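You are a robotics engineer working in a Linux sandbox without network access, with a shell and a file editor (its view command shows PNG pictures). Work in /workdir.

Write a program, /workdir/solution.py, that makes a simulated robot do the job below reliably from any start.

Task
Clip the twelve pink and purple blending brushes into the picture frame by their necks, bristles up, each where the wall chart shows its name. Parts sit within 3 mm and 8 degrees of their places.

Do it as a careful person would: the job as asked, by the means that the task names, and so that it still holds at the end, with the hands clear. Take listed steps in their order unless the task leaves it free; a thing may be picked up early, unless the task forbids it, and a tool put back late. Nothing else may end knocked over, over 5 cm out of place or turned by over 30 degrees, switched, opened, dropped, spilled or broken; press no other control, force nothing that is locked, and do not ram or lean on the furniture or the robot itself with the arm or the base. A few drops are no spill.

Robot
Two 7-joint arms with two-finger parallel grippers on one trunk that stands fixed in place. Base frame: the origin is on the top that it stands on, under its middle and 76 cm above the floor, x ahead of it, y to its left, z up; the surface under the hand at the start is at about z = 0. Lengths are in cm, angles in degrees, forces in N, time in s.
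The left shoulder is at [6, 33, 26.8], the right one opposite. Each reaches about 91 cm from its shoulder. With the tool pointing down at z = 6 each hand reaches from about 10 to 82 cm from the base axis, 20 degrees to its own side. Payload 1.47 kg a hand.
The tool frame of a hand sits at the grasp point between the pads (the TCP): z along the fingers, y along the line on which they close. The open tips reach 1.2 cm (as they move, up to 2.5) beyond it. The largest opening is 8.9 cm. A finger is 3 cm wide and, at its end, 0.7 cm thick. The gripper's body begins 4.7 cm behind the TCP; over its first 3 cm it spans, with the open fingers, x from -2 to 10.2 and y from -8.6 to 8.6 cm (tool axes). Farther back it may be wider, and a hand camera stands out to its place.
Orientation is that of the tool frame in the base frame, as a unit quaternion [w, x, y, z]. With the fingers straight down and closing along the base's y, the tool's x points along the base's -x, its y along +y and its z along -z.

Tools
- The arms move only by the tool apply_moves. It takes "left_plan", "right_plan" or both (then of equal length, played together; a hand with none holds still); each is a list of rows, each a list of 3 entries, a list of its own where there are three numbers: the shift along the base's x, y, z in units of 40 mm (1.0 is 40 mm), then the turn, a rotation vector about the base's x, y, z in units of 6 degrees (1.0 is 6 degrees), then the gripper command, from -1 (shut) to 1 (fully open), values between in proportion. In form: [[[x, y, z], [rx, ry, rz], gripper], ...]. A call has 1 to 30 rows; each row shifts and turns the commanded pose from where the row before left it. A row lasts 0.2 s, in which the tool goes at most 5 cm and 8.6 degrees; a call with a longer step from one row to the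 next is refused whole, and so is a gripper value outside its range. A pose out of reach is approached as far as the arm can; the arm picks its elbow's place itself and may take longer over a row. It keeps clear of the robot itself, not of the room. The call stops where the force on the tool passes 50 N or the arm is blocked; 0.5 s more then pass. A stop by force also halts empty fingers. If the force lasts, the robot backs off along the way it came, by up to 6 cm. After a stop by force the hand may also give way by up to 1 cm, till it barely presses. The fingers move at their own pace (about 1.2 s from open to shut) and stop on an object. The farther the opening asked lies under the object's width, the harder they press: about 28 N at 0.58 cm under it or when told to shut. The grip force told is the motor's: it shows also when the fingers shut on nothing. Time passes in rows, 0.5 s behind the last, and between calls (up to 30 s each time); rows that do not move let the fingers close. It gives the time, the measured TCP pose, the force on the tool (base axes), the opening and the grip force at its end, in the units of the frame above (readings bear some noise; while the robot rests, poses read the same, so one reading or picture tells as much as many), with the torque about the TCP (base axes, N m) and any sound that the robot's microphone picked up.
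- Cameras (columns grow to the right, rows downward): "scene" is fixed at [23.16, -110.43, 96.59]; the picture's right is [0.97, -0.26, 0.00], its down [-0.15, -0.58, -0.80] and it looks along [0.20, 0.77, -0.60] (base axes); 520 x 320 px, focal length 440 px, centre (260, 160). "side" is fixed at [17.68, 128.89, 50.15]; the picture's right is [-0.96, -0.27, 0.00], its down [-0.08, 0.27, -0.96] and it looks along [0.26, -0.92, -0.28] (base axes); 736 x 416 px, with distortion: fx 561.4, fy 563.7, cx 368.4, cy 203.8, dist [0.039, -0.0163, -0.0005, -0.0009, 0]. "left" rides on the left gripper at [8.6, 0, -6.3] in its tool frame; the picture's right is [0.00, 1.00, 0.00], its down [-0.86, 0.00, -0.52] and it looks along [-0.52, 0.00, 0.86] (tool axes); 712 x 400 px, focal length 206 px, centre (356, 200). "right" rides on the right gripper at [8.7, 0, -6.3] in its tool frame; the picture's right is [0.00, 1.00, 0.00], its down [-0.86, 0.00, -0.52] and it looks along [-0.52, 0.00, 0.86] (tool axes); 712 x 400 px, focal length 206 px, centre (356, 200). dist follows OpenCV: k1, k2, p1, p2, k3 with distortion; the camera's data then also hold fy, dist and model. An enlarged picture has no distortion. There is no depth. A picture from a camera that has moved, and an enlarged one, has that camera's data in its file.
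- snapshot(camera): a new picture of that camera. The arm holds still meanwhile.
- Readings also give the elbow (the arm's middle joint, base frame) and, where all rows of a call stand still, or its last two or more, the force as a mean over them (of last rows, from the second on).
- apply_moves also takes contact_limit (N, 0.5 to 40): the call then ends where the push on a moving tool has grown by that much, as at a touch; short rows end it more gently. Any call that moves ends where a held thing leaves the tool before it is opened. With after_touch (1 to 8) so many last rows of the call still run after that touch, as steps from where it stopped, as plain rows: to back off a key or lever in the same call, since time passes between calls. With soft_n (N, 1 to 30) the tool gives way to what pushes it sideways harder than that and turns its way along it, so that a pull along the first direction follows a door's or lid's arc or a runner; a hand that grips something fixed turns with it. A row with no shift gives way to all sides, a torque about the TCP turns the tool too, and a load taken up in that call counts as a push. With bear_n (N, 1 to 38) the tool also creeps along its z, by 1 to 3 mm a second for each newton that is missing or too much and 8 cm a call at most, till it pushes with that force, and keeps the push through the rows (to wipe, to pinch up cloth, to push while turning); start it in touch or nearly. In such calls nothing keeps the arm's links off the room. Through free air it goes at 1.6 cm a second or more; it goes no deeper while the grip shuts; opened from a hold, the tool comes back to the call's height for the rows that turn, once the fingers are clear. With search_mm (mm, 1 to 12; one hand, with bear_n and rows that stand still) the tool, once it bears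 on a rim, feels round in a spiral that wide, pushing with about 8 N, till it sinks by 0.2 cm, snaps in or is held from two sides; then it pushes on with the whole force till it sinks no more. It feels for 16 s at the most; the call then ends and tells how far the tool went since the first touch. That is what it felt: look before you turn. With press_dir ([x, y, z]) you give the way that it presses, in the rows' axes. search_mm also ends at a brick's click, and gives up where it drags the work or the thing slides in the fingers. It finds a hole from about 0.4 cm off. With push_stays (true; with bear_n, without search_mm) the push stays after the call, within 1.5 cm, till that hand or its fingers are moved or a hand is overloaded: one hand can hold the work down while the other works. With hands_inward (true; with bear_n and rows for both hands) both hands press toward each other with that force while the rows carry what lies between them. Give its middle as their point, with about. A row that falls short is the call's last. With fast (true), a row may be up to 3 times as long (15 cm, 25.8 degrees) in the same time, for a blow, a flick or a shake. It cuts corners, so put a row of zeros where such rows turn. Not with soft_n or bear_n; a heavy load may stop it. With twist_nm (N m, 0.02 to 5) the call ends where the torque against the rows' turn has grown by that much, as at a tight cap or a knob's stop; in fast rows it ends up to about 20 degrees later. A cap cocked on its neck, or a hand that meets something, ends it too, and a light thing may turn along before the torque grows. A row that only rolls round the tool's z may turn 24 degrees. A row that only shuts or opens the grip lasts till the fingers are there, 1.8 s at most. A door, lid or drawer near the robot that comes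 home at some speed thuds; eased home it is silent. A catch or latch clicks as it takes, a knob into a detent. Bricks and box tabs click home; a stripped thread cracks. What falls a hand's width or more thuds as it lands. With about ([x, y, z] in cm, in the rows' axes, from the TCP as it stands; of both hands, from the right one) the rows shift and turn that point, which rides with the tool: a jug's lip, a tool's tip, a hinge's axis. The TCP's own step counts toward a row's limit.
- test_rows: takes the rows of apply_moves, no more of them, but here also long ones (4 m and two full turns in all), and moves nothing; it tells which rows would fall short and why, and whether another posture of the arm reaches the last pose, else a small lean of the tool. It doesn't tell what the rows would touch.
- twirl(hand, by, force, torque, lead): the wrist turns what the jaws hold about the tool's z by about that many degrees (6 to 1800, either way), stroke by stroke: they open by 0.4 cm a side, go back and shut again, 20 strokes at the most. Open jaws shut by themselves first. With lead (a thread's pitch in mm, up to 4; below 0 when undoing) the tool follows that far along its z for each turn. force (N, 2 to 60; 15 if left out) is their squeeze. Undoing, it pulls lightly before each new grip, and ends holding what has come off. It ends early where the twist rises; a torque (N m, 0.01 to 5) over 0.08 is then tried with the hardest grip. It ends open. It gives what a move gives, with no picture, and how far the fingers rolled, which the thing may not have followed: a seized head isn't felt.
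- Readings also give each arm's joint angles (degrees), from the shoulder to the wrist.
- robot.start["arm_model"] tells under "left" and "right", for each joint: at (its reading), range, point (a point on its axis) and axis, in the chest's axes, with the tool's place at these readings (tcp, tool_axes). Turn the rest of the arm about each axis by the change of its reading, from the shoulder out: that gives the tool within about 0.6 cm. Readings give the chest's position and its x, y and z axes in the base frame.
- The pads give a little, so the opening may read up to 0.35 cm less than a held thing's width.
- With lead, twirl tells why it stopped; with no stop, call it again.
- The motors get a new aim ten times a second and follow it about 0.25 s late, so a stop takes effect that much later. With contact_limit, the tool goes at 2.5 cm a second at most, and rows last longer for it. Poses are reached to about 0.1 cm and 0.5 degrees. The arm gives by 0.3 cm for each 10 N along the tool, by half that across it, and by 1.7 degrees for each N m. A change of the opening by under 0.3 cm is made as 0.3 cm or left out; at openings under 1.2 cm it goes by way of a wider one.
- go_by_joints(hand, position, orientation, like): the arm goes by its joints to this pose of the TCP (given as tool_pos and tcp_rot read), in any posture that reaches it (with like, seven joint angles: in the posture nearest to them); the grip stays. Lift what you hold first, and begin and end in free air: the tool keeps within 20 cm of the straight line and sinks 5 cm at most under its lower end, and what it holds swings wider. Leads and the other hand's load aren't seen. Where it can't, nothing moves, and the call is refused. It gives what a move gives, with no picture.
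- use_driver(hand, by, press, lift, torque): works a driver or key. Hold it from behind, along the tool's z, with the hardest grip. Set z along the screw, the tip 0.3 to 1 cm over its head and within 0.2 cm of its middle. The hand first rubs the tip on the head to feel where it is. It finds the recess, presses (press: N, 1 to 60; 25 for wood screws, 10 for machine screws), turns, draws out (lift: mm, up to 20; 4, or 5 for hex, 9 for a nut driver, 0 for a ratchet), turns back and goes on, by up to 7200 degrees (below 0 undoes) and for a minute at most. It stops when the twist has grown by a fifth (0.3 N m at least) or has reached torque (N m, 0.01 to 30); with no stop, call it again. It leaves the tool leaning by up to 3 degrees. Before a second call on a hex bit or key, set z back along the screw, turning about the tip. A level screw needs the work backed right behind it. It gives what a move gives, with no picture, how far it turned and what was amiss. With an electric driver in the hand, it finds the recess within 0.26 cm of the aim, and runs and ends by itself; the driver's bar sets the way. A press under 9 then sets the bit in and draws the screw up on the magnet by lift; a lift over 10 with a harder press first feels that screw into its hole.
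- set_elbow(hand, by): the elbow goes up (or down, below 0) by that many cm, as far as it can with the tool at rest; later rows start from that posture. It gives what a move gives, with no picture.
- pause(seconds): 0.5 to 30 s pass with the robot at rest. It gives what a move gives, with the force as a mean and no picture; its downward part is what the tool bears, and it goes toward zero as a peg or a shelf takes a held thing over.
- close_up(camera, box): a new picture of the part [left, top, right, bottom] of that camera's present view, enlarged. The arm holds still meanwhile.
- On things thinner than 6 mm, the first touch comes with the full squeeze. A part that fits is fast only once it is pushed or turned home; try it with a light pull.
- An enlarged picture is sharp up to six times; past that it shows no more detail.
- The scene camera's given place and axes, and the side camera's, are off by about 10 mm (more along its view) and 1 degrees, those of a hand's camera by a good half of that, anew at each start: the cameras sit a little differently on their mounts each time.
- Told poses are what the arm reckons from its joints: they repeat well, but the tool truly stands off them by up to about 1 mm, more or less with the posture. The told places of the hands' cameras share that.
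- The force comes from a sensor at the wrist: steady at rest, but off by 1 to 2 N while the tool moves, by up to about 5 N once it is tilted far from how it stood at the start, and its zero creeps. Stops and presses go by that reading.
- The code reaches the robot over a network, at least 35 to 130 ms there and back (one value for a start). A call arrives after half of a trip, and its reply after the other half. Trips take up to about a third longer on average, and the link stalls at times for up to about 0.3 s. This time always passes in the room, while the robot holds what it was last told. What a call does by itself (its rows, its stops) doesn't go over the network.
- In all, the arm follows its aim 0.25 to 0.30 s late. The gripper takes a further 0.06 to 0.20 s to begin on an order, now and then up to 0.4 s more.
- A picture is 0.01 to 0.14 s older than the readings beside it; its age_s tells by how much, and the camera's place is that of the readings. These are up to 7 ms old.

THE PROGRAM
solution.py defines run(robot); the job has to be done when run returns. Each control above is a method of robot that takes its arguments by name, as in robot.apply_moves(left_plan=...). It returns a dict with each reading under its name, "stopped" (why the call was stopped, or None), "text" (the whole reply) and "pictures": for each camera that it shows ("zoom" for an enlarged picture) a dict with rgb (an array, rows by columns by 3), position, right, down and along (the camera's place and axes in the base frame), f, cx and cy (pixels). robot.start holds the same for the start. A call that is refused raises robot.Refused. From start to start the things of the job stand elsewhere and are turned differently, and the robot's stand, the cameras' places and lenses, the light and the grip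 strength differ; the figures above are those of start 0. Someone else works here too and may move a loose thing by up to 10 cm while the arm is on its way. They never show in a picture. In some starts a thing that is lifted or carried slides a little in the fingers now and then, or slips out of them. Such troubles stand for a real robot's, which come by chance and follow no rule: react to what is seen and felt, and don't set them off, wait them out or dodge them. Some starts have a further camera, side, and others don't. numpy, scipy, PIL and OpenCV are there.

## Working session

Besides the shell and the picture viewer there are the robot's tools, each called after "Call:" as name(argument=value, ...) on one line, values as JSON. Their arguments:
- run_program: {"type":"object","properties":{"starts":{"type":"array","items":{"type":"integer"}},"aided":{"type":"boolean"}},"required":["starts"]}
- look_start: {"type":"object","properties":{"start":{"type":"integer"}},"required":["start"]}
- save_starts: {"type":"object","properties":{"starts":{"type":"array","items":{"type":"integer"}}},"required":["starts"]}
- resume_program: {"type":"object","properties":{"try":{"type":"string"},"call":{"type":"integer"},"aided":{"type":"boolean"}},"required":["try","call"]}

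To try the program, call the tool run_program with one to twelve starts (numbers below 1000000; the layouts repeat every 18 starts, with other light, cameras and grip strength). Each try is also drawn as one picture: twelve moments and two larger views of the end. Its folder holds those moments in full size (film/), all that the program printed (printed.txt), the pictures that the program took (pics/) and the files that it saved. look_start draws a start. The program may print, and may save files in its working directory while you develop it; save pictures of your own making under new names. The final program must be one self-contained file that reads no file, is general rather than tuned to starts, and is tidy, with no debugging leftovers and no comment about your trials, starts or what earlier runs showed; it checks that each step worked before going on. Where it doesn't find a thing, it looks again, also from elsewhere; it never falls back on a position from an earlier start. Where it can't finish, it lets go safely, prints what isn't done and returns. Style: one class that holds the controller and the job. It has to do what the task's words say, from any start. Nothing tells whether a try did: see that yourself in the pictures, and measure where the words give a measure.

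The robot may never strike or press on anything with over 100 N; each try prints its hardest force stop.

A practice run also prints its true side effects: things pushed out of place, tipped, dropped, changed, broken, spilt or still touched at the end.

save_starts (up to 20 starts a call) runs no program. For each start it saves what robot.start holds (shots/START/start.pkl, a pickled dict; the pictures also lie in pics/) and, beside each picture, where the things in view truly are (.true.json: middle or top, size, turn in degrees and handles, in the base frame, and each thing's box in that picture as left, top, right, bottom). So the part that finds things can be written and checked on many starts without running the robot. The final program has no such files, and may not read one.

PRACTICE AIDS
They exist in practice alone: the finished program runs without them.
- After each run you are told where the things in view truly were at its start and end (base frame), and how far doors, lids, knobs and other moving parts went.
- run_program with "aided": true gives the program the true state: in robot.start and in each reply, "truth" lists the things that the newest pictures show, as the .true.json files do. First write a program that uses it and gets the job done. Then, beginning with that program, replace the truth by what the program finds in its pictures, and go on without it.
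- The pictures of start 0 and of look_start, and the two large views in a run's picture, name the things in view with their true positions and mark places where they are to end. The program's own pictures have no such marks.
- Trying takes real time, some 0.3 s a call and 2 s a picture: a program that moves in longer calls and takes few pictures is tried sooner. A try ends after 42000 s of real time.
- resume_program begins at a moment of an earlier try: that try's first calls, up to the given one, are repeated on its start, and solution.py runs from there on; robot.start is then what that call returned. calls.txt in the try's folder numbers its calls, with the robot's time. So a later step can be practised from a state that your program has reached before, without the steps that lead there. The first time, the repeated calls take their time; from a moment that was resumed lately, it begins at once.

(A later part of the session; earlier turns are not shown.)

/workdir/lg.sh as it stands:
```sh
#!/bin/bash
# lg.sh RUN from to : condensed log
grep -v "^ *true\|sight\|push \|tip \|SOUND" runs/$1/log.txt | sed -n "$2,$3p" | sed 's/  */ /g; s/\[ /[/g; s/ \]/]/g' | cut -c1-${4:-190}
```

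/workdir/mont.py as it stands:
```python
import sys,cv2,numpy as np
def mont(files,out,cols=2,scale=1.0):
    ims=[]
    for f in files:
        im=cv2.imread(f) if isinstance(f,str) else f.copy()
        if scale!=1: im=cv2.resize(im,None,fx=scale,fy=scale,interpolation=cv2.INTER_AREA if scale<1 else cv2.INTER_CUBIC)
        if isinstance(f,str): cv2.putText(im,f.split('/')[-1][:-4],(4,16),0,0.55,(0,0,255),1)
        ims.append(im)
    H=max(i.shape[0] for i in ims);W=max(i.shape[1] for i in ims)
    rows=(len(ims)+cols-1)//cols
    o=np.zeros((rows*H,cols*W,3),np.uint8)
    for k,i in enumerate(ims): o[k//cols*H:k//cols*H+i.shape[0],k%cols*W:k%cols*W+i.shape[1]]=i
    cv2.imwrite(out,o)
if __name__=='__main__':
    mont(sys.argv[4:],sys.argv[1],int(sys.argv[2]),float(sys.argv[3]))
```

Call:
run_program(starts=[148,149,150,151,152,153], aided=true)

```text
start 148: the program ran to its end; ended at 655 s after 576 calls; force stops 0; side effects: none; picture: runs/033_start148/film.png
truly, at the start (base frame, cm): blending brush middle [37.4, 35.5, 1.2], turned -1.0 degrees; blending brush middle [39.1, 31.8, 1.2], turned 7.0 degrees; blending brush middle [36.6, 27.6, 1.2], turned -11.0 degrees; blending brush middle [32.5, -17.9, 1.2], turned 9.0 degrees; blending brush middle [33.7, -21.0, 1.2], turned -5.0 degrees; blending brush middle [32.8, -24.4, 1.2], turned -1.0 degrees; blending brush middle [21.5, 36.9, 1.2], turned -98.0 degrees; blending brush middle [19.6, -26.2, 1.2], turned -89.0 degrees; blending brush middle [32.6, -27.3, 1.2], turned 1.0 degrees; blending brush middle [32.9, -30.3, 1.2], turned 5.0 degrees; blending brush middle [41.5, -39.0, 1.2], turned 29.0 degrees; blending brush middle [32.2, -32.9, 1.2], turned 4.0 degrees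; sixth lower clip tongue middle [40.4, -5.7, 1.6], turned to -0.0 degrees (shut 0.0, open 28.0); loose clip tongue middle [45.7, -25.5, 0.7], turned to -0.0 degrees (shut 0.0, open 28.0); adhesive clip middle [45.6, -25.4, 0.1], turned 121.0 degrees; backing paper middle [45.4, -27.5, 1.0], turned -178.0 degrees
truly, at the end (base frame, cm): blending brush middle [52.7, 14.4, 2.1], turned 2.0 degrees; blending brush middle [52.7, 10.1, 2.1], turned 1.0 degrees; blending brush middle [52.8, 5.6, 2.1], turned 0.0 degrees; blending brush middle [52.7, 1.0, 2.1], turned -1.0 degrees; blending brush middle [52.8, -2.5, 2.1], turned -1.0 degrees; blending brush middle [52.6, -6.2, 2.1], turned -1.0 degrees; blending brush middle [37.3, 13.5, 2.1], turned 0.0 degrees; blending brush middle [37.4, 9.5, 2.1], turned -1.0 degrees; blending brush middle [37.4, 5.6, 2.1], turned 1.0 degrees; blending brush middle [37.5, 1.6, 2.1], turned 1.0 degrees; blending brush middle [37.5, -2.1, 2.1], turned 1.0 degrees; blending brush middle [37.3, -5.7, 2.1], turned -2.0 degrees; label strip middle [31.2, -45.6, 0.1], its own corners [[29.1, -42.5, 0.1], [32.5, -49.1, 0.1], [33.3, -48.7, 0.1], [29.9, -42.1, 0.1]], 100% lying open; label strip middle [35.8, -48.6, 0.1], its own corners [[36.3, -45.3, 0.3], [34.5, -51.6, 0.3], [35.3, -51.9, 0.3], [37.1, -45.6, 0.3]], 100% lying open; label strip middle [28.0, -46.3, 0.0], its own corners [[26.6, -42.8, 0.1], [28.5, -50.1, 0.1], [29.3, -49.8, 0.1], [27.5, -42.6, 0.1]], 100% lying open; blank card middle [30.0, 51.5, 0.0], turned -86.0 degrees
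truly, parts that move: sixth lower clip tongue turns from 0 (shut) to 28 (open) degrees: -0 at the start, -0 to -0 on the way, -0 at the end; loose clip tongue turns from 0 (shut) to 28 (open) degrees: -0 at the start, -0 to -0 on the way, -0 at the end; fourth lower clip tongue turns from 0 (shut) to 28 (open) degrees: -0 at the start, -0 to -0 on the way, -0 at the end; loose clip tongue turns from 0 (shut) to 28 (open) degrees: -0 at the start, -0 to -0 on the way, -0 at the end; loose clip tongue turns from 0 (shut) to 28 (open) degrees: -0 at the start, -0 to -0 on the way, -0 at the end; first lower clip tongue turns from 0 (shut) to 28 (open) degrees: -0 at the start, -0 to -0 on the way, -0 at the end; second lower clip tongue turns from 0 (shut) to 28 (open) degrees: -0 at the start, -0 to -0 on the way, -0 at the end; fifth lower clip tongue turns from 0 (shut) to 28 (open) degrees: -0 at the start, -0 to -0 on the way, -0 at the end
All twelve brushes are clipped in.
real 1662 clock 655.4 views 137 calls 431

start 149: the program ran to its end; ended at 815 s after 680 calls; force stops 0; side effects: none; picture: runs/033_start149/film.png
truly, at the start (base frame, cm): blending brush middle [37.4, 25.5, 1.2], turned -1.0 degrees; blending brush middle [37.8, 21.9, 1.2], turned 8.0 degrees; blending brush middle [36.6, 17.6, 1.2], turned -11.0 degrees; blending brush middle [32.5, -27.9, 1.2], turned 9.0 degrees; blending brush middle [33.7, -31.0, 1.2], turned -5.0 degrees; blending brush middle [32.8, -34.4, 1.2], turned -1.0 degrees; blending brush middle [20.3, 24.0, 1.2], turned -107.0 degrees; blending brush middle [18.6, -38.2, 1.2], turned -63.0 degrees; blending brush middle [32.9, -37.3, 1.2], turned 0.0 degrees; blending brush middle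 [32.9, -40.3, 1.2], turned 5.0 degrees; blending brush middle [40.3, -47.4, 1.2], turned 5.0 degrees; blending brush middle [32.2, -42.9, 1.2], turned 4.0 degrees; first lower clip tongue middle [40.4, 3.4, 1.6], turned to -0.0 degrees (shut 0.0, open 28.0); second lower clip tongue middle [40.5, -0.5, 1.6], turned to -0.0 degrees (shut 0.0, open 28.0); third lower clip tongue middle [40.5, -4.5, 1.6], turned to -0.0 degrees (shut 0.0, open 28.0); fourth lower clip tongue middle [40.6, -8.4, 1.6], turned to -0.0 degrees (shut 0.0, open 28.0)
truly, at the end (base frame, cm): blending brush middle [52.7, 4.4, 2.1], turned 2.0 degrees; blending brush middle [52.7, 0.0, 2.1], turned 1.0 degrees; blending brush middle [52.8, -4.5, 2.1], turned 1.0 degrees; blending brush middle [52.7, -9.0, 2.1], turned -1.0 degrees; blending brush middle [52.7, -12.5, 2.1], turned -1.0 degrees; blending brush middle [52.6, -16.1, 2.1], turned 0.0 degrees; blending brush middle [37.4, 3.5, 2.1], turned 0.0 degrees; blending brush middle [37.4, -0.5, 2.1], turned -2.0 degrees; blending brush middle [37.4, -4.4, 2.1], turned 1.0 degrees; blending brush middle [37.5, -8.4, 2.1], turned -1.0 degrees; blending brush middle [37.6, -12.1, 2.1], turned 1.0 degrees; blending brush middle [37.4, -15.6, 2.1], turned -1.0 degrees; blank card middle [30.0, 41.5, 0.0], turned -86.0 degrees; label strip middle [31.2, -55.6, 0.1], its own corners [[29.1, -52.5, 0.1], [32.5, -59.1, 0.1], [33.3, -58.7, 0.1], [29.9, -52.1, 0.1]], 100% lying open; blank card middle [29.0, 56.5, 0.0], turned -97.0 degrees; label strip middle [25.2, -54.1, 0.1], its own corners [[25.3, -50.6, 0.2], [24.2, -57.5, 0.3], [25.1, -57.6, 0.3], [26.2, -50.7, 0.2]], 100% lying open
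truly, parts that move: first lower clip tongue turns from 0 (shut) to 28 (open) degrees: -0 at the start, -0 to -0 on the way, -0 at the end; second lower clip tongue turns from 0 (shut) to 28 (open) degrees: -0 at the start, -0 to -0 on the way, -0 at the end; third lower clip tongue turns from 0 (shut) to 28 (open) degrees: -0 at the start, -0 to -0 on the way, -0 at the end; fourth lower clip tongue turns from 0 (shut) to 28 (open) degrees: -0 at the start, -0 to 1 on the way, -0 at the end; sixth lower clip tongue turns from 0 (shut) to 28 (open) degrees: -0 at the start, -0 to 8.7 on the way, -0 at the end; fifth lower clip tongue turns from 0 (shut) to 28 (open) degrees: -0 at the start, -0 to 8.4 on the way, -0 at the end; loose clip tongue turns from 0 (shut) to 28 (open) degrees: -0 at the start, -0 to -0 on the way, -0 at the end; fourth upper clip tongue turns from 0 (shut) to 28 (open) degrees: -0 at the start, -0 to -0 on the way, -0 at the end
Clip 7: the brush slipped out of the fingers.
All twelve brushes are clipped in.
real 1930 clock 814.8 views 161 calls 505

start 150: the program ran to its end; ended at 933 s after 798 calls; force stops 0; side effects: none; picture: runs/033_start150/film.png
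truly, at the start (base frame, cm): blending brush middle [37.4, 25.5, 1.2], turned -1.0 degrees; blending brush middle [37.8, 21.9, 1.2], turned 8.0 degrees; blending brush middle [36.6, 17.6, 1.2], turned -11.0 degrees; blending brush middle [32.5, -27.9, 1.2], turned 9.0 degrees; blending brush middle [33.7, -31.0, 1.2], turned -5.0 degrees; blending brush middle [32.8, -34.4, 1.2], turned -1.0 degrees; blending brush middle [21.8, 23.3, 1.2], turned -59.0 degrees; blending brush middle [18.2, -38.9, 1.2], turned -84.0 degrees; blending brush middle [32.6, -37.3, 1.2], turned 1.0 degrees; blending brush middle [32.9, -40.3, 1.2], turned 5.0 degrees; blending brush middle [43.4, -47.7, 1.2], turned 7.0 degrees; blending brush middle [32.2, -42.9, 1.2], turned 4.0 degrees; first lower clip tongue middle [40.4, 3.4, 1.6], turned to -0.0 degrees (shut 0.0, open 28.0); sixth lower clip tongue middle [40.4, -15.7, 1.6], turned to -0.0 degrees (shut 0.0, open 28.0); second lower clip tongue middle [40.5, -0.5, 1.6], turned to -0.0 degrees (shut 0.0, open 28.0); first upper clip tongue middle [55.7, 4.4, 1.6], turned to -0.0 degrees (shut 0.0, open 28.0)
truly, at the end (base frame, cm): blending brush middle [52.7, 4.4, 2.1], turned 1.0 degrees; blending brush middle [52.7, 0.0, 2.1], turned 1.0 degrees; blending brush middle [52.9, -4.5, 2.1], turned 0.0 degrees; blending brush middle [52.9, -8.9, 2.1], turned -1.0 degrees; blending brush middle [52.8, -12.5, 2.1], turned 0.0 degrees; blending brush middle [52.7, -16.1, 2.1], turned -1.0 degrees; blending brush middle [37.3, 3.5, 2.1], turned 0.0 degrees; blending brush middle [37.6, -0.5, 2.1], turned -1.0 degrees; blending brush middle [37.5, -4.4, 2.1], turned 1.0 degrees; blending brush middle [37.6, -8.4, 2.1], turned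 0.0 degrees; blending brush middle [37.7, -12.1, 2.1], turned 0.0 degrees; blending brush middle [37.4, -15.6, 2.1], turned -1.0 degrees; blank card middle [30.0, 41.5, 0.0], turned -86.0 degrees; label strip middle [31.2, -55.6, 0.1], its own corners [[29.1, -52.5, 0.1], [32.5, -59.1, 0.1], [33.3, -58.7, 0.1], [29.9, -52.1, 0.1]], 100% lying open; label strip middle [25.2, -54.1, 0.1], its own corners [[25.3, -50.6, 0.2], [24.2, -57.5, 0.3], [25.1, -57.6, 0.3], [26.2, -50.7, 0.2]], 100% lying open; blank card middle [29.0, 56.5, 0.0], turned -97.0 degrees
truly, parts that move: first lower clip tongue turns from 0 (shut) to 28 (open) degrees: -0 at the start, -0 to -0 on the way, -0 at the end; sixth lower clip tongue turns from 0 (shut) to 28 (open) degrees: -0 at the start, -0 to 9.1 on the way, -0 at the end; second lower clip tongue turns from 0 (shut) to 28 (open) degrees: -0 at the start, -0 to 8.8 on the way, -0 at the end; first upper clip tongue turns from 0 (shut) to 28 (open) degrees: -0 at the start, -0 to -0 on the way, -0 at the end; fifth lower clip tongue turns from 0 (shut) to 28 (open) degrees: -0 at the start, -0 to -0 on the way, -0 at the end; loose clip tongue turns from 0 (shut) to 28 (open) degrees: -0 at the start, -0 to -0 on the way, -0 at the end; fourth lower clip tongue turns from 0 (shut) to 28 (open) degrees: -0 at the start, -0 to -0 on the way, -0 at the end; fourth upper clip tongue turns from 0 (shut) to 28 (open) degrees: -0 at the start, -0 to 7.5 on the way, -0 at the end
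Clip 7: the brush has tipped too far in the fingers.
Clip 11: the brush is no longer where it was.
All twelve brushes are clipped in.
real 2120 clock 933.2 views 204 calls 589

start 151: the program ran to its end; ended at 921 s after 851 calls; force stops 0; side effects: none; picture: runs/033_start151/film.png
truly, at the start (base frame, cm): blending brush middle [37.4, 30.5, 1.2], turned -1.0 degrees; blending brush middle [37.8, 26.9, 1.2], turned 8.0 degrees; blending brush middle [36.6, 22.6, 1.2], turned -11.0 degrees; blending brush middle [32.5, -22.9, 1.2], turned 9.0 degrees; blending brush middle [33.7, -26.0, 1.2], turned -5.0 degrees; blending brush middle [32.8, -29.4, 1.2], turned -1.0 degrees; blending brush middle [20.2, 28.8, 1.2], turned 79.0 degrees; blending brush middle [21.1, -32.0, 1.2], turned -85.0 degrees; blending brush middle [32.6, -32.3, 1.2], turned 1.0 degrees; blending brush middle [32.9, -35.3, 1.2], turned 5.0 degrees; blending brush middle [37.8, -43.0, 1.2], turned 16.0 degrees; blending brush middle [32.2, -37.9, 1.2], turned 4.0 degrees; sixth lower clip tongue middle [40.4, -10.7, 1.6], turned to -0.0 degrees (shut 0.0, open 28.0); fifth lower clip tongue middle [40.7, -7.1, 1.6], turned to -0.0 degrees (shut 0.0, open 28.0); fourth lower clip tongue middle [40.6, -3.4, 1.6], turned to -0.0 degrees (shut 0.0, open 28.0); sixth upper clip tongue middle [55.7, -11.3, 1.6], turned to -0.0 degrees (shut 0.0, open 28.0)
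truly, at the end (base frame, cm): blending brush middle [52.7, 9.6, 2.1], turned 1.0 degrees; blending brush middle [52.6, 5.2, 2.1], turned 0.0 degrees; blending brush middle [52.6, 0.8, 2.1], turned -1.0 degrees; blending brush middle [52.4, -3.8, 2.1], turned -2.0 degrees; blending brush middle [52.5, -7.1, 2.1], turned -1.0 degrees; blending brush middle [52.1, -11.0, 2.1], turned -2.0 degrees; blending brush middle [37.3, 8.9, 2.1], turned -1.0 degrees; blending brush middle [37.3, 5.1, 2.1], turned -2.0 degrees; blending brush middle [37.2, 1.1, 2.1], turned -1.0 degrees; blending brush middle [37.2, -2.8, 2.1], turned -1.0 degrees; blending brush middle [37.2, -6.6, 2.1], turned 0.0 degrees; blending brush middle [36.9, -10.1, 2.1], turned -2.0 degrees; blank card middle [30.0, 46.5, 0.0], turned -86.0 degrees; label strip middle [31.2, -50.6, 0.1], its own corners [[29.1, -47.5, 0.1], [32.5, -54.1, 0.1], [33.3, -53.7, 0.1], [29.9, -47.1, 0.1]], 100% lying open; label strip middle [28.0, -51.3, 0.0], its own corners [[26.6, -47.8, 0.1], [28.5, -55.1, 0.1], [29.3, -54.8, 0.1], [27.5, -47.6, 0.1]], 100% lying open; label strip middle [35.8, -53.6, 0.1], its own corners [[36.3, -50.3, 0.3], [34.4, -56.6, 0.3], [35.3, -56.9, 0.3], [37.1, -50.6, 0.3]], 100% lying open
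truly, parts that move: sixth lower clip tongue turns from 0 (shut) to 28 (open) degrees: -0 at the start, -0 to -0 on the way, -0 at the end; fifth lower clip tongue turns from 0 (shut) to 28 (open) degrees: -0 at the start, -0 to -0 on the way, -0 at the end; fourth lower clip tongue turns from 0 (shut) to 28 (open) degrees: -0 at the start, -0 to 0.1 on the way, -0 at the end; sixth upper clip tongue turns from 0 (shut) to 28 (open) degrees: -0 at the start, -0 to -0 on the way, -0 at the end; loose clip tongue turns from 0 (shut) to 28 (open) degrees: -0 at the start, -0 to -0 on the way, -0 at the end; loose clip tongue turns from 0 (shut) to 28 (open) degrees: -0 at the start, -0 to -0 on the way, -0 at the end; loose clip tongue turns from 0 (shut) to 28 (open) degrees: -0 at the start, -0 to -0 on the way, -0 at the end; first lower clip tongue turns from 0 (shut) to 28 (open) degrees: -0 at the start, -0 to -0 on the way, -0 at the end
Clip 3: the fingers did not get the brush.
Clip 7: the hand did not get above the clip.
Clip 5: the brush does not sit in its place.
All twelve brushes are clipped in.
real 2162 clock 921.1 views 192 calls 609

start 152: the program ran to its end; ended at 1559 s after 1310 calls; force stops 0; side effects: none; picture: runs/033_start152/film.png
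truly, at the start (base frame, cm): blending brush middle [37.4, 35.5, 1.2], turned -1.0 degrees; blending brush middle [37.8, 31.9, 1.2], turned 8.0 degrees; blending brush middle [36.6, 27.6, 1.2], turned -11.0 degrees; blending brush middle [32.5, -17.9, 1.2], turned 9.0 degrees; blending brush middle [33.7, -21.0, 1.2], turned -5.0 degrees; blending brush middle [32.8, -24.4, 1.2], turned -1.0 degrees; blending brush middle [19.4, 39.0, 1.2], turned -32.0 degrees; blending brush middle [18.1, -28.3, 1.2], turned 82.0 degrees; blending brush middle [32.6, -27.3, 1.2], turned 1.0 degrees; blending brush middle [32.9, -30.3, 1.2], turned 5.0 degrees; blending brush middle [38.9, -39.2, 1.2], turned 33.0 degrees; blending brush middle [32.2, -32.9, 1.2], turned 4.0 degrees; first lower clip tongue middle [40.4, 13.4, 1.6], turned to -0.0 degrees (shut 0.0, open 28.0); sixth lower clip tongue middle [40.4, -5.7, 1.6], turned to -0.0 degrees (shut 0.0, open 28.0); blending brush middle [37.1, 39.2, 1.2], turned -1.0 degrees; fifth lower clip tongue middle [40.7, -2.1, 1.6], turned to -0.0 degrees (shut 0.0, open 28.0)
truly, at the end (base frame, cm): blending brush middle [53.6, 14.2, 2.1], turned 10.0 degrees; blending brush middle [54.4, 9.8, 2.1], turned 8.0 degrees; blending brush middle [55.0, 5.4, 2.1], turned 8.0 degrees; blending brush middle [55.6, 0.8, 2.1], turned 7.0 degrees; blending brush middle [56.3, -2.6, 2.1], turned 10.0 degrees; blending brush middle [56.6, -6.2, 2.1], turned 7.0 degrees; blending brush middle [38.5, 10.9, 2.1], turned 9.0 degrees; blending brush middle [39.2, 7.0, 2.1], turned 7.0 degrees; blending brush middle [39.8, 3.1, 2.1], turned 10.0 degrees; blending brush middle [40.4, -0.8, 2.1], turned 9.0 degrees; blending brush middle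 [41.0, -4.3, 2.1], turned 9.0 degrees; blending brush middle [41.5, -8.0, 2.1], turned 8.0 degrees; label strip middle [31.2, -45.6, 0.1], its own corners [[29.1, -42.5, 0.1], [32.5, -49.1, 0.1], [33.3, -48.7, 0.1], [29.9, -42.1, 0.1]], 100% lying open; label strip middle [35.8, -48.6, 0.1], its own corners [[36.3, -45.3, 0.3], [34.5, -51.6, 0.3], [35.3, -51.9, 0.3], [37.1, -45.6, 0.3]], 100% lying open; label strip middle [28.0, -46.3, 0.0], its own corners [[26.6, -42.8, 0.1], [28.5, -50.1, 0.1], [29.3, -49.8, 0.1], [27.5, -42.6, 0.1]], 100% lying open; blank card middle [30.0, 51.5, 0.0], turned -86.0 degrees
truly, parts that move: first lower clip tongue turns from 0 (shut) to 28 (open) degrees: -0 at the start, -0 to -0 on the way, -0 at the end; sixth lower clip tongue turns from 0 (shut) to 28 (open) degrees: -0 at the start, -0 to 3.7 on the way, -0 at the end; fifth lower clip tongue turns from 0 (shut) to 28 (open) degrees: -0 at the start, -0 to -0 on the way, -0 at the end; fourth lower clip tongue turns from 0 (shut) to 28 (open) degrees: -0 at the start, -0 to -0 on the way, -0 at the end; loose clip tongue turns from 0 (shut) to 28 (open) degrees: -0 at the start, -0 to -0 on the way, -0 at the end; loose clip tongue turns from 0 (shut) to 28 (open) degrees: -0 at the start, -0 to -0 on the way, -0 at the end; loose clip tongue turns from 0 (shut) to 28 (open) degrees: -0 at the start, -0 to -0 on the way, -0 at the end; second lower clip tongue turns from 0 (shut) to 28 (open) degrees: -0 at the start, -0 to -0 on the way, -0 at the end
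Clip 3: the brush does not sit in its place.
Clip 2: the brush does not sit in its place.
Clip 7: the brush does not sit in its place.
Clip 5: the brush slipped out of the fingers.
Clip 4: the brush does not sit in its place.
Clip 10: the brush does not sit in its place.
Clip 6: the neck does not go under the tongue.
Clip 4: the brush does not sit in its place.
Clip 5: the brush does not sit in its place.
Clip 6: the brush does not sit in its place.
Clip 12: the brush does not sit in its place.
Clip 12: the brush is caught on the frame.
All twelve brushes are clipped in.
real 3395 clock 1559.3 views 321 calls 943

start 153: the program ran to its end; ended at 626 s after 593 calls; force stops 0; side effects: none; picture: runs/033_start153/film.png
truly, at the start (base frame, cm): blending brush middle [37.4, 25.5, 1.2], turned -1.0 degrees; blending brush middle [37.2, 21.8, 1.2], turned 1.0 degrees; blending brush middle [35.6, 16.1, 1.2], turned -2.0 degrees; blending brush middle [32.5, -27.9, 1.2], turned 9.0 degrees; blending brush middle [33.7, -31.0, 1.2], turned -5.0 degrees; blending brush middle [32.8, -34.4, 1.2], turned -1.0 degrees; blending brush middle [18.5, 21.0, 1.2], turned -6.0 degrees; blending brush middle [19.3, -36.1, 1.2], turned 93.0 degrees; blending brush middle [32.6, -37.3, 1.2], turned 1.0 degrees; blending brush middle [32.9, -40.3, 1.2], turned 5.0 degrees; blending brush middle [40.2, -48.8, 1.2], turned 6.0 degrees; blending brush middle [32.2, -42.9, 1.2], turned 4.0 degrees; loose clip tongue middle [45.7, -35.5, 0.7], turned to -0.0 degrees (shut 0.0, open 28.0); backing paper middle [45.4, -37.5, 1.0], turned -178.0 degrees; loose clip tongue middle [47.2, -38.0, 0.8], turned to -0.0 degrees (shut 0.0, open 28.0); backing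 paper middle [46.5, -39.7, 1.0], turned -49.0 degrees
truly, at the end (base frame, cm): blending brush middle [52.6, 4.4, 2.1], turned 2.0 degrees; blending brush middle [52.8, 0.1, 2.1], turned 1.0 degrees; blending brush middle [52.8, -4.4, 2.1], turned 0.0 degrees; blending brush middle [52.7, -9.0, 2.1], turned -1.0 degrees; blending brush middle [52.7, -12.3, 2.1], turned 0.0 degrees; blending brush middle [52.6, -16.0, 2.1], turned 0.0 degrees; blending brush middle [37.3, 3.4, 2.1], turned 0.0 degrees; blending brush middle [37.4, -0.4, 2.1], turned 0.0 degrees; blending brush middle [37.4, -4.4, 2.1], turned 1.0 degrees; blending brush middle [37.5, -8.4, 2.1], turned 1.0 degrees; blending brush middle [37.5, -12.0, 2.1], turned 1.0 degrees; blending brush middle [37.2, -15.6, 2.1], turned -1.0 degrees; blank card middle [30.0, 41.5, 0.0], turned -86.0 degrees; label strip middle [31.2, -55.6, 0.1], its own corners [[29.1, -52.5, 0.1], [32.5, -59.1, 0.1], [33.3, -58.7, 0.1], [29.9, -52.1, 0.1]], 100% lying open; label strip middle [25.2, -54.1, 0.1], its own corners [[25.3, -50.6, 0.2], [24.2, -57.5, 0.3], [25.1, -57.6, 0.3], [26.2, -50.7, 0.2]], 100% lying open; label strip middle [28.0, -56.3, 0.0], its own corners [[26.6, -52.8, 0.1], [28.5, -60.1, 0.1], [29.3, -59.8, 0.1], [27.5, -52.6, 0.1]], 100% lying open
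truly, parts that move: loose clip tongue turns from 0 (shut) to 28 (open) degrees: -0 at the start, -0 to -0 on the way, -0 at the end; loose clip tongue turns from 0 (shut) to 28 (open) degrees: -0 at the start, -0 to -0 on the way, -0 at the end; loose clip tongue turns from 0 (shut) to 28 (open) degrees: -0 at the start, -0 to -0 on the way, -0 at the end; sixth lower clip tongue turns from 0 (shut) to 28 (open) degrees: -0 at the start, -0 to -0 on the way, -0 at the end; fifth lower clip tongue turns from 0 (shut) to 28 (open) degrees: -0 at the start, -0 to -0 on the way, -0 at the end; fourth lower clip tongue turns from 0 (shut) to 28 (open) degrees: -0 at the start, -0 to -0 on the way, -0 at the end; fourth upper clip tongue turns from 0 (shut) to 28 (open) degrees: -0 at the start, -0 to -0 on the way, -0 at the end; fifth upper clip tongue turns from 0 (shut) to 28 (open) degrees: -0 at the start, -0 to -0 on the way, -0 at the end
All twelve brushes are clipped in.
real 1616 clock 626.1 views 138 calls 433
```

```bash
cd /workdir; bash lg.sh 033_start152 1 300 170 | grep -v "ELBOW\|^loose\|^mount\|^clips"
```

```text
 117s v40 take left [37.37 35.52 0.58 -1.49 -0. -0.] (-3.7, 180, 0) op 1.85 q 0.73
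 let go left [52.6 14.63 1.61 1.29 -0.05 0.1] [56. 21. -32. 130. 19. 33. 12.]
137s [161] v44 FILL 0 True frame [44.96 3.91 0.9 -0.17 0. 0.]
 148s v46 take left [37.6 31.98 0.58 7.22 -0. 0.] (-3.3000000000000003, 180, 0) op 1.93 q 0.56
 let go left [52.54 10.33 1.63 -0.05 0.03 0.14] [39. 21. -11. 126. 6. 33. 25.]
171s [234] v52 FILL 1 True frame [45.06 3.95 0.9 -0.17 0. 0.]
 182s v54 take left [36.47 27.51 0.58 -11.36 -0. 0.] (-3.7, 180, 0) op 1.85 q 0.64
 let go left [52.61 5.93 1.65 -0.73 0.09 -0.25] [48. 24. -15. 122. 10. 34. 25.]
 204s v59 TROUBLE the brush does not sit in its place
 215s v62 examine [52.49 6.03] 14 [([52.7, 6.0, 1.9, -0.3, -1.6, -0.6], 0.57)]
 234s v65 examine [52.71 5.98] 3 [([52.7, 6.0, 1.8, -0.5, 0.3, -0.7], 0.55)]
238s [358] v67 search(2, [52.49 6.03]) -> B[52.92 6.03 1.48 0.43 0. 0.]
 266s v69 take left [52.55 6.03 1.48 -0.23 0. -0.] (-3.7, 180, 0) op 1.85 q 0
 let go left [52.75 5.94 1.5 -0.45 0. -0.] [41. 24. -9. 120. 6. 36. 28.]
270s [409] v72 FILL 2 True frame [45.19 4.12 0.9 0.14 0. 0.]
285s [424] v76 check_all() -> None
 314s v79 take left [19.38 39.18 0.58 -31.32 0. 0.13] (1.0, 180, -20) op 0.88 q 0.67
 let go left [38.08 33.99 0.63 -0.3 -0.14 0.] [40. 13. -41. 140. 11. 50. -10.]
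 334s v83 take left [38.18 34.06 0.58 -1.26 -0. -0.] (-3.7, 180, 0) op 1.85 q 0.73
 let go left [37.19 13.79 1.56 0.43 -0.15 0.24] [54. -1. -18. 157. -1. 24. 37.]
 355s v87 TROUBLE the brush does not sit in its place
 366s v90 examine [37.07 13.75] 14 []
 391s v93 examine [37.18 13.71] 3 [([37.2, 13.7, 1.6, 0.4, 0.9, 0.9], 0.59)]
398s [632] v95 search(6, [37.07 13.75]) -> B[37.05 13.73 1.48 0.25 0. 0.]
 425s v97 take left [37.08 13.8 1.48 0.57 0. -0.] (-3.7, 180, 0) op 1.85 q 0
 let go left [37.24 13.7 1.46 -0.15 0. -0.] [39. -1. -3. 156. -0. 24. 37.]
429s [682] v100 FILL 6 True frame [44.92 4.34 0.9 0.15 0. 0.]
445s [700] v104 check_all() -> None
 480s v107 take right [18.11 -28.36 0.58 81.36 0. -0.12] (5.62, 180, -20) op 2.05 q 0.62
 let go right [47.97 -43.97 0.73 -0.15 -0.34 0.12] [14. 36. -30. 104. 14. 65. -22.]
 502s v110 take right [48.27 -43.8 0.58 -0.23 -0. 0.] (-3.7, 180, 0) op 1.85 q 0.78
 let go right [37.45 9.81 1.52 -1.32 0.11 -0.] [62. 25. -5. 119. 3. 37. 55.]
525s [887] v115 FILL 7 True frame [44.78 4.32 0.9 -0.13 0. 0.]
 538s v117 take right [32.61 -27.3 0.58 0.34 -0. 0.] (-3.7, 180, 0) op 1.85 q 0.65
 let go right [37.42 5.83 1.55 1.16 -0.24 -0.] [65. 20. -10. 127. 6. 33. 49.]
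559s [988] v121 FILL 8 True frame [44.88 4.36 0.9 -0.13 0. 0.]
 571s v123 take right [32.96 -30.34 0.58 4.47 -0. 0.] (1.0, 180, 0) op 1.0 q 0.64
 let go right [48.09 -43.92 0.57 -0.11 -0. -0.24] [38. 27. -50. 132. 36. 36. -40.]
 591s v126 take right [47.92 -43.87 0.58 -0.69 0. 0.] (-3.7, 180, 0) op 1.85 q 0.85
 let go right [37.57 1.81 1.53 0.52 0.27 -0.23] [118. 39. -67. 130. 52. 47. 14.]
612s [1161] v130 FILL 9 True frame [44.86 4.4 0.9 -0.13 0. 0.]
 631s v132 take right [38.93 -39.16 0.58 33.24 0. 0.] (-3.7, 180, 0) op 1.85 q 0.82
 let go right [37.65 -1.94 1.54 1.77 -0. -0.24] [54. 11. -6. 140. 2. 29. 44.]
651s [1298] v136 FILL 10 True frame [44.88 4.42 0.9 -0.13 0. 0.]
 661s v138 take right [32.24 -32.89 0.58 4.13 -0. -0.] (-3.7, 180, 0) op 1.85 q 0.72
 let go right [37.35 -5.43 1.52 -1.65 0.12 0.24] [50. 7. -5. 146. 2. 26. 44.]
683s [1408] v142 FILL 11 True frame [44.94 4.58 0.9 -0.13 0. 0.]
 721s v146 take left [52.45 10.63 1.48 0.57 0. -0.] (-3.7, 180, 0) op 1.88 q 0
 let go left [52.64 10.3 1.53 0.4 0. -0.] [30. 21. -2. 125. 1. 34. 28.]
725s [1482] v149 FILL 1 True frame [45.18 4.06 0.9 0.23 0. 0.]
 762s v152 take right [32.52 -17.8 0.58 8.49 0. -0.] (1.0, 180, 0) op 1.0 q 0.57
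 let go right [38.08 -32.91 0.59 -20.17 -0.05 -0.05] [44. 0. -44. 158. -0. 22. 20.]
 782s v155 take right [37.97 -32.95 0.58 -20.62 0. 0.] (-3.7, 180, 0) op 1.85 q 0.7
 let go right [52.81 1.31 1.53 -1.6 -0.01 -0.03] [55. 32. -18. 109. 14. 40. 31.]
803s [1692] v159 FILL 3 True frame [45.22 4.25 0.9 -0.09 0. 0.]
 815s v161 take right [33.74 -20.87 0.58 -5.5 0. -0.] (-3.7, 180, 0) op 1.85 q 0.6
 SLIP 819.2 stopped in row 10 (right hand): the held thing left the tool; the commanded pose is now the measured one [55.76 18.93 4.35 -90.59 -12.66 0.88] [49.17 -4.72 7.
 819s v161 TROUBLE the brush slipped out of the fingers
 830s v164 examine [52.82 -4.77] 14 [([42.9, -17.0, 1.9, -46.4, 5.5, 121.8], 0.57), ([40.6, -4.5, 1.1, 9.0, 1.4, 11.8], 0.52)]
 848s v167 examine [42.93 -17.05] 3 [([43.1, -17.1, 2.1, -46.2, 5.1, 114.4], 0.71)]
848s [1809] v167 search(4, [52.82 -4.77]) -> B[43.06 -17.15 2.08 -46.21 5.07 114.44]
 hold right (0.0, 0, 0) held [-0.01 0. -1.95 0. -0.17 90.] op 0.8
 864s v168 take right [43.13 -17.04 2.09 -45.94 5.07 90.02] (0.0, 0, 0) op 0.8 q 0.67
 hold left (-4.5, 0, 0) held [4.47 0. -1.79 0. 0.28 0.] op 1.8
889s [1852] v168 pass_over(right) -> None
 let go left [39.98 -20.02 1.02 0.11 -0.17 -0.12] [47. 42. 17. 94. -16. 47. -109.]
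 943s v172 take right [39.97 -20.11 0.58 -0.34 0. -0.] (1.0, 180, 0) op 1.07 q 0.5
 let go right [49.99 -20.85 0.54 0.23 0.11 -0.11] [49. 23. -33. 129. 23. 34. -2.]
 961s v175 take right [50.07 -20.75 0.58 1.15 0. -0.] (-3.7, 180, 0) op 1.85 q 0.7
 let go right [56.03 -2.47 1.51 7.44 0.2 -0.03] [57. 34. -26. 108. 21. 42. 10.]
980s [2120] v179 FILL 4 True frame [47.56 2.79 0.9 8.36 0. 0.]
1015s [2157] v191 check_all() -> None
 1040s v195 take right [55.37 0.88 1.48 7.11 -0. 0.] (-3.7, 180, 0) op 1.85 q 0
 let go right [55.37 0.89 1.48 7.08 -0. 0.] [57. 36. -23. 105. 20. 44. 16.]
1043s [2247] v197 FILL 3 True frame [47.53 2.71 0.9 8.2 0. 0.]
 1055s v199 take right [32.76 -24.1 0.58 -1.83 0. -0.] (-3.7, 180, 0) op 1.85 q 0.7
 STOP 1071.8 apply_moves stopped in row 13 (right hand): the force on the tool changed by as much as was asked; the commanded pose now lies on the row's line, as far alon
 STOP 1079.0 apply_moves stopped in row 12 (right hand): the force on the tool changed by as much as was asked; the commanded pose now lies on the row's line, as far alon
 STOP 1085.6 apply_moves stopped in row 13 (right hand): the force on the tool changed by as much as was asked; the commanded pose now lies on the row's line, as far alon
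 1087s v206 TROUBLE the neck does not go under the tongue
 let go right [50.05 -20.91 0.6 -0.08 -0.02 0.14] [42. 14. -24. 140. 13. 27. 5.]
 1106s v209 examine [50.05 -20.91] 14 []
 1124s v212 examine [50.14 -20.86] 3 [([50.1, -20.9, 0.5, 0.9, 0.2, -0.6], 0.63)]
1129s [2550] v214 search(5, [50.05 -20.91]) -> B[50.08 -20.85 0.58 0.95 -0. 0.]
 1155s v216 take right [50.09 -20.84 0.58 1.15 -0. -0.] (-3.7, 180, 0) op 1.85 q 0.68
 let go right [56.46 -6.33 1.51 7.26 0.14 -0.23] [38. 28. -9. 113. 7. 38. 16.]
1174s [2708] v220 FILL 5 True frame [47.71 2.78 0.9 8.19 0. 0.]
1216s [2744] v235 check_all() -> None
 1260s v243 take right [40.34 -0.86 1.48 8.95 0. -0.] (-3.7, 180, 0) op 1.85 q 0
 let go right [40.33 -0.83 1.48 8.35 0. -0.] [42. 15. 3. 135. -2. 30. 38.]
1263s [2830] v245 FILL 9 True frame [47.25 2.76 0.9 8.35 0. 0.]
 1302s v254 take right [55.46 0.78 1.48 6.88 -0. 0.] (-3.7, 180, 0) op 1.85 q 0.57
 let go right [55.46 0.78 1.48 6.77 -0. 0.] [38. 33. -3. 105. 2. 42. 28.]
1306s [2905] v256 FILL 3 True frame [47.62 2.58 0.9 8.41 0. 0.]
 1348s v263 take right [56.14 -2.75 1.48 8.83 0. 0.] (-3.7, 180, 0) op 1.85 q 0.61
 let go right [56.13 -2.71 1.48 8.85 0. 0.] [30. 31. 2. 109. -2. 40. 25.]
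1351s [3005] v265 FILL 4 True frame [47.64 2.66 0.9 8.43 0. 0.]
 1363s v267 take right [56.49 -6.26 1.48 7.45 0. -0.] (-3.7, 180, 0) op 1.85 q 0.29
 let go right [56.49 -6.27 1.48 6.75 0. -0.] [27. 28. 2. 113. -1. 39. 23.]
1366s [3080] v269 FILL 5 True frame [47.66 2.73 0.9 8.43 0. 0.]
1408s [3125] v285 check_all() -> None
 1426s v288 take right [41.43 -7.66 1.48 8.6 -0. -0.] (0.0, 180, 0) op 1.4 q 0
 let go right [41.46 -7.69 1.68 8.6 -0.03 0.34] [31. 14. 4. 136. -2. 30. 28.]
 1434s v288 TROUBLE the brush is caught on the frame
 1440s v291 examine [41.46 -7.69] 14 [([41.1, -11.6, 1.7, 7.3, -0.8, 81.9], 0.41)]
 1465s v294 examine [41.42 -7.71] 3 [([41.0, -4.5, 1.4, 9.7, 0.2, -0.1], 0.67), ([41.4, -7.8, 1.4, 6.2, 0.1, -0.4], 0.56)]
1472s [3222] v296 search(11, [41.46 -7.69]) -> B[41.39 -7.7 1.48 6.31 0. -0.]
 1510s v301 take right [41.35 -7.69 1.48 6.42 -0. -0.] (-3.7, 180, 0) op 1.85 q 0
 let go right [41.42 -7.99 1.5 7.54 -0.01 -0.] [20. 9. 17. 144. -6. 27. 33.]
1514s [3346] v304 FILL 11 True frame [47.36 2.98 0.9 8.35 0. 0.]
1555s [3392] v320 check_all() -> None
```

```bash
cd /workdir; sed 's/  */ /g; s/\[ /[/g; s/ \]/]/g' runs/033_start152/log.txt | sed -n '1,62p' | cut -c1-175
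```

```text
 ELBOW 25.3 right [45. -69. -34. 181. -46. 58. 51.] [44. -69. -34. 181. -46. 58. 51.]
 ELBOW 27.7 right [57. -36. -43. 165. -49. 38. 55.] [42. -31. -28. 166. -36. 32. 45.]
 ELBOW 46.7 left [43. -68. -32. 181. -45. 56. 50.] [43. -68. -32. 181. -45. 57. 50.]
 ELBOW 49.2 left [55. -35. -41. 165. -47. 37. 53.] [37. -30. -22. 167. -30. 30. 42.]
 117s v40 take left [37.37 35.52 0.58 -1.49 -0. -0.] (-3.7, 180, 0) op 1.85 q 0.73
 true take [37.5 35.6 1.2 -2. 0.] seen-true [-0.13 -0.08 -0. 0.51]
 sight [0.08 -2.2 2.99 -1.79] frame+ [-0.06 -0.26] held [-3.7 -0.08 -2.06 179.01 0.33 -0.24] op 1.85 F [-0.1, 0.0, -0.2] Fh [-5.4, -3.6, 20.8] q [0.49 0.42]
 true [52.8 12.3 5. 0. 0.] seen-true [-0.12 0.05 0.09 0.04]
 tip 0.76 F [-0.2, -0.2, 0.1] tool [48.79 14.31 4.29 -177.71 0.35 -0.22] q [57. 20. -33. 129. 19. 35. 13.]
 sight [-0. -1.94 0.15 -0.52] frame+ [0. 0.02] held [-3.7 -0.08 -2.11 179.36 1.1 -0.23] op 1.85 F [-0.1, 0.1, -0.2] Fh [-5.3, -3.7, 20.5] q [0.49 0.42]
 true [52.7 12.5 2.2 1. 1.] seen-true [-0.1 0.06 0.04 0.31]
 push -0.05 F [-0.1, 0.1, -0.2]
 sight [0.11 0.09 0.14 -0.54] frame+ [-0.04 0.04] held [-3.7 -0.05 -2.11 179.23 1.09 -0.24] op 1.85 F [-0.7, 0.0, 3.1] Fh [-3.8, -0.5, 19.1] q [0.35 0.44]
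 true [52.7 14.6 2.2 1. 0.] seen-true [-0.1 0.03 0.03 0.29]
 let go left [52.6 14.63 1.61 1.29 -0.05 0.1] [56. 21. -32. 130. 19. 33. 12.]
 sight [-0.1 0.03 0. -1.08] frame+ [0.08 -0.02] held [-3.7 -0.05 -2.11 179.23 1.09 -0.24] op 2.52 F [0.1, 0.1, -0.5] Fh [-3.8, -0.7, 19.3] q [0.46 0.5]
 true [52.7 14.6 2.1 1. 0.] seen-true [-0.23 -0.02 0. -0.25]
137s [161] v44 FILL 0 True frame [44.96 3.91 0.9 -0.17 0. 0.]
 ELBOW 141.5 left [28. -63. -35. 177. -42. 52. 28.] [16. -58. -20. 178. -24. 45. 16.]
 148s v46 take left [37.6 31.98 0.58 7.22 -0. 0.] (-3.3000000000000003, 180, 0) op 1.93 q 0.56
 true take [37.7 32. 1.2 6. 0.] seen-true [-0.1 -0.02 -0. 1.22]
 sight [-0.01 -2.7 3.02 -0.74] frame+ [0.04 0.18] held [-3.33 -0.06 -2.1 179.1 0.23 0.01] op 1.88 F [0.0, 0.0, -0.3] Fh [-4.0, -0.5, 19.5] q [0.54 0.35]
 true [52.7 7.5 5. -1. 0.] seen-true [-0.13 0.14 0.12 0.09]
 tip 1.17 F [0.0, 0.0, 0.1] tool [49.28 10.32 4.38 -179.31 0.23 0.12] q [39. 21. -11. 124. 7. 35. 24.]
 sight [0.03 -1.86 0.21 0.19] frame+ [-0.02 -0.02] held [-3.33 -0.06 -2.17 179.33 1.4 0.02] op 1.88 F [-0.1, -0.1, -0.1] Fh [-4.1, -0.7, 19.5] q [0.46 0.39]
 true [52.7 8.3 2.2 0. 1.] seen-true [-0.11 0.12 0.11 0.02]
 push -0.11 F [-0.1, -0.1, -0.1]
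 sight [0.02 0.15 0.13 0.15] frame+ [-0.06 -0.08] held [-3.33 -0.04 -2.17 179.41 1.4 0.02] op 1.88 F [-0.1, -0.9, 2.5] Fh [-4.1, -0.9, 19.6] q [0.34 0.38]
 true [52.7 10.3 2.2 0. 0.] seen-true [-0.17 0.04 0.05 -0.02]
 push 0.0 F [-0.1, -0.9, 2.5]
 sight [0.03 0.17 0.16 -0.03] frame+ [0. -0.02] held [-3.33 -0.04 -2.17 179.12 1.4 0.01] op 1.88 F [-0.3, 0.7, 4.9] Fh [-4.1, -0.9, 19.5] q [0.38 0.33]
 true [52.7 10.3 2.2 0. 1.] seen-true [-0.16 0.05 0.06 -0.2]
 push 0.0 F [-0.3, 0.7, 4.9]
 sight [0.01 0.12 0.15 0.12] frame+ [0.02 0.04] held [-3.33 -0.05 -2.17 179.03 1.4 0.01] op 1.88 F [0.1, 2.9, 6.7] Fh [-4.2, -0.9, 19.7] q [0.36 0.35]
 true [52.7 10.3 2.1 0. 1.] seen-true [-0.16 0.03 0.15 -0.05]
 let go left [52.54 10.33 1.63 -0.05 0.03 0.14] [39. 21. -11. 126. 6. 33. 25.]
 sight [-0.16 0.2 0. 0.34] frame+ [0.12 -0.06] held [-3.33 -0.05 -2.17 179.03 1.4 0.01] op 2.65 F [-0.1, 0.1, -0.3] Fh [-4.0, -0.8, 19.4] q [0.49 0.41]
 true [52.7 10.3 2.1 1. 0.] seen-true [-0.21 0.04 0. -0.83]
171s [234] v52 FILL 1 True frame [45.06 3.95 0.9 -0.17 0. 0.]
 182s v54 take left [36.47 27.51 0.58 -11.36 -0. 0.] (-3.7, 180, 0) op 1.85 q 0.64
 true take [36.6 27.6 1.2 -11. 0.] seen-true [-0.13 -0.09 0. -0.36]
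 sight [0.06 -2.58 3.04 0.58] frame+ [0.02 0.18] held [-3.78 -0.15 -2.01 -179.63 0.12 0.1] op 1.85 F [0.0, 0.0, -0.1] Fh [-4.2, -0.9, 19.5] q [0.52 0.24]
 true [52.8 3.1 5. 0. 5.] seen-true [-0.07 0.17 0.14 -0.09]
 tip 1.69 F [-0.2, 0.0, 0.5] tool [48.95 5.85 4.36 178.97 0.12 0.11] q [48. 24. -16. 120. 10. 38. 24.]
 sight [0. -1.85 0.2 -0.04] frame+ [-0.02 -0.02] held [-3.77 -0.1 -2.12 -179.79 1.81 0.1] op 1.85 F [-0.1, 0.0, -0.1] Fh [-4.1, -0.9, 19.7] q [0.51 0.34]
 true [52.8 3.9 2.3 -1. 5.] seen-true [-0.14 0.11 -0. 0.29]
 push -0.08 F [-0.1, 0.0, -0.1]
 sight [-0.06 -0.62 0.08 -0.57] frame+ [-0.08 0.18] held [-3.77 -0.12 -2.12 -179.74 1.81 0.1] op 1.85 F [0.3, -5.5, 0.7] Fh [-3.0, 0.5, 18.5] q [0.41 0.33]
 true [52.6 5.3 2.2 -2. 4.] seen-true [-0.06 0.16 0.02 0.76]
 push 0.0 F [0.3, -5.5, 0.7]
 sight [-0.03 -0.02 0.16 -0.06] frame+ [0.04 -0.1] held [-3.77 -0.08 -2.12 179.74 1.81 0.08] op 1.85 F [-2.6, -6.3, 5.1] Fh [-3.1, 0.7, 18.5] q [0.33 0.34]
 true [52.7 5.8 2.2 -1. 5.] seen-true [-0.09 0.13 0.07 0.27]
 let go left [52.61 5.93 1.65 -0.73 0.09 -0.25] [48. 24. -15. 122. 10. 34. 25.]
 sight [-0.27 0.13 0. 0.28] frame+ [0.12 -0.04] held [-3.77 -0.08 -2.12 179.74 1.81 0.08] op 2.6 F [0.0, 0.0, -0.3] Fh [-2.9, 0.7, 18.3] q [0.39 0.5]
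 true [52.7 6. 2.1 0. 0.] seen-true [-0.21 0.03 0. -0.39]
 204s v59 TROUBLE the brush does not sit in its place
 215s v62 examine [52.49 6.03] 14 [([52.7, 6.0, 1.9, -0.3, -1.6, -0.6], 0.57)]
 234s v65 examine [52.71 5.98] 3 [([52.7, 6.0, 1.8, -0.5, 0.3, -0.7], 0.55)]
 true exam [52.7 6. 2.1 0. 0.] seen-true [-0.02 -0.01 0.37 -0.49]
238s [358] v67 search(2, [52.49 6.03]) -> B[52.92 6.03 1.48 0.43 0. 0.]
 266s v69 take left [52.55 6.03 1.48 -0.23 0. -0.] (-3.7, 180, 0) op 1.85 q 0
 true take [52.7 6. 2.1 -1. 0.] seen-true [-0.15 0.03 0. 0.77]
```

```bash
cd /workdir; sed 's/  */ /g; s/\[ /[/g; s/ \]/]/g' runs/033_start152/log.txt | grep -n "803s" -A16 | cut -c1-260; grep "^mount" runs/033_start152/log.txt; cat dv.py
```

```text
230:803s [1692] v159 FILL 3 True frame [45.22 4.25 0.9 -0.09 0. 0.]
231- 815s v161 take right [33.74 -20.87 0.58 -5.5 0. -0.] (-3.7, 180, 0) op 1.85 q 0.6
232- true take [33.8 -20.9 1.2 -6. 0.] seen-true [-0.06 0.03 0. 0.5]
233- SLIP 819.2 stopped in row 10 (right hand): the held thing left the tool; the commanded pose is now the measured one [55.76 18.93 4.35 -90.59 -12.66 0.88] [49.17 -4.72 7.77 178.97 -0. -0.34]
234- 819s v161 TROUBLE the brush slipped out of the fingers
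235- 830s v164 examine [52.82 -4.77] 14 [([42.9, -17.0, 1.9, -46.4, 5.5, 121.8], 0.57), ([40.6, -4.5, 1.1, 9.0, 1.4, 11.8], 0.52)]
236- 848s v167 examine [42.93 -17.05] 3 [([43.1, -17.1, 2.1, -46.2, 5.1, 114.4], 0.71)]
237- true exam [42.6 -17.6 1.9 -46. 106.] seen-true [0.03 0.08 -0.07 -0.21]
238-848s [1809] v167 search(4, [52.82 -4.77]) -> B[43.06 -17.15 2.08 -46.21 5.07 114.44]
239- hold right (0.0, 0, 0) held [-0.01 0. -1.95 0. -0.17 90.] op 0.8
240- 864s v168 take right [43.13 -17.04 2.09 -45.94 5.07 90.02] (0.0, 0, 0) op 0.8 q 0.67
241- true take [42.7 -17.4 2. -46. 96.] seen-true [-0.01 -0.07 0.09 0.06]
242- hold left (-4.5, 0, 0) held [4.47 0. -1.79 0. 0.28 0.] op 1.8
243-889s [1852] v168 pass_over(right) -> None
244- let go left [39.98 -20.02 1.02 0.11 -0.17 -0.12] [47. 42. 17. 94. -16. 47. -109.]
245- 943s v172 take right [39.97 -20.11 0.58 -0.34 0. -0.] (1.0, 180, 0) op 1.07 q 0.5
246- true take [40. -20.1 1.2 0. 0.] seen-true [-0.03 -0.01 -0. -0.34]
mount {'left': array([-0.15, -0.54, -1.05,  0.32,  0.44, -0.68]), 'right': array([-0.93, -0.03,  0.4 , -0.73,  0.06, -0.13])} frame [47.29  3.29  0.9   8.37  0.    0.  ]
import pickle,sys,time,glob,os,numpy as np,cv2
sys.path.insert(0,'/workdir')
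from mont import mont
np.set_printoptions(suppress=True,precision=2,linewidth=200)
exec(compile(''.join(open(f).read() for f in sorted(glob.glob('/workdir/src/[1-9]_*.py'))),'src','exec'))
class D(BrushRack):
    def __init__(s,run):
        super().__init__(SimpleNamespace(start={}))
        P=pickle.load(open(f'/workdir/runs/{run}/dev.pkl','rb')); s.run_name=run
        s.mount,s.frame,s.clips,s.free=P['mount'],P['frame'],P['clips'],P['free']
        s.names=P.get('names') or [c['name'] for c in P['cells']]; s.brushes=[SimpleNamespace(**c) for c in P['brushes']]; s.V=P['views']
    def v(s,k):
        v=SimpleNamespace(**s.V[k]); v.rgb=cv2.imdecode(v.rgb,1); return v
    def tagged(s,t): return [s.v(k) for k,v in enumerate(s.V) if t in v['tag']]
    def truth(s,v): return np.array([(*t['centre'],t['yaw'],t['tilt']) for t in v.truth or [] if t['name']=='blending brush']).reshape(-1,5)
    def draw(s,v,poses=(),txt=''):
        im=np.ascontiguousarray(v.rgb[...,::-1])
        for p in poses:
            for a in s.project(v,to_base(p,s.outline(v,p)[0])): cv2.circle(im,tuple((a*16).astype(int)),10,(0,255,0),-1,shift=4)
        cv2.putText(im,f'{v.k} {v.tag[:24]} {txt}',(4,18),0,0.6,(0,0,255),2); return im
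if __name__=='__main__':
    s=D(sys.argv[1]); ims=[]
    for a in sys.argv[4:]:
        if a[0].isdigit():
            r=[int(x) for x in a.split('-')]; ims+=[s.draw(s.v(k)) for k in range(r[0],min(r[-1]+1,len(s.V)))]
        else: ims+=[s.draw(v) for v in s.tagged(a)]
    mont(ims,'/workdir/tmp/m.png',int(sys.argv[2]),float(sys.argv[3]))
```

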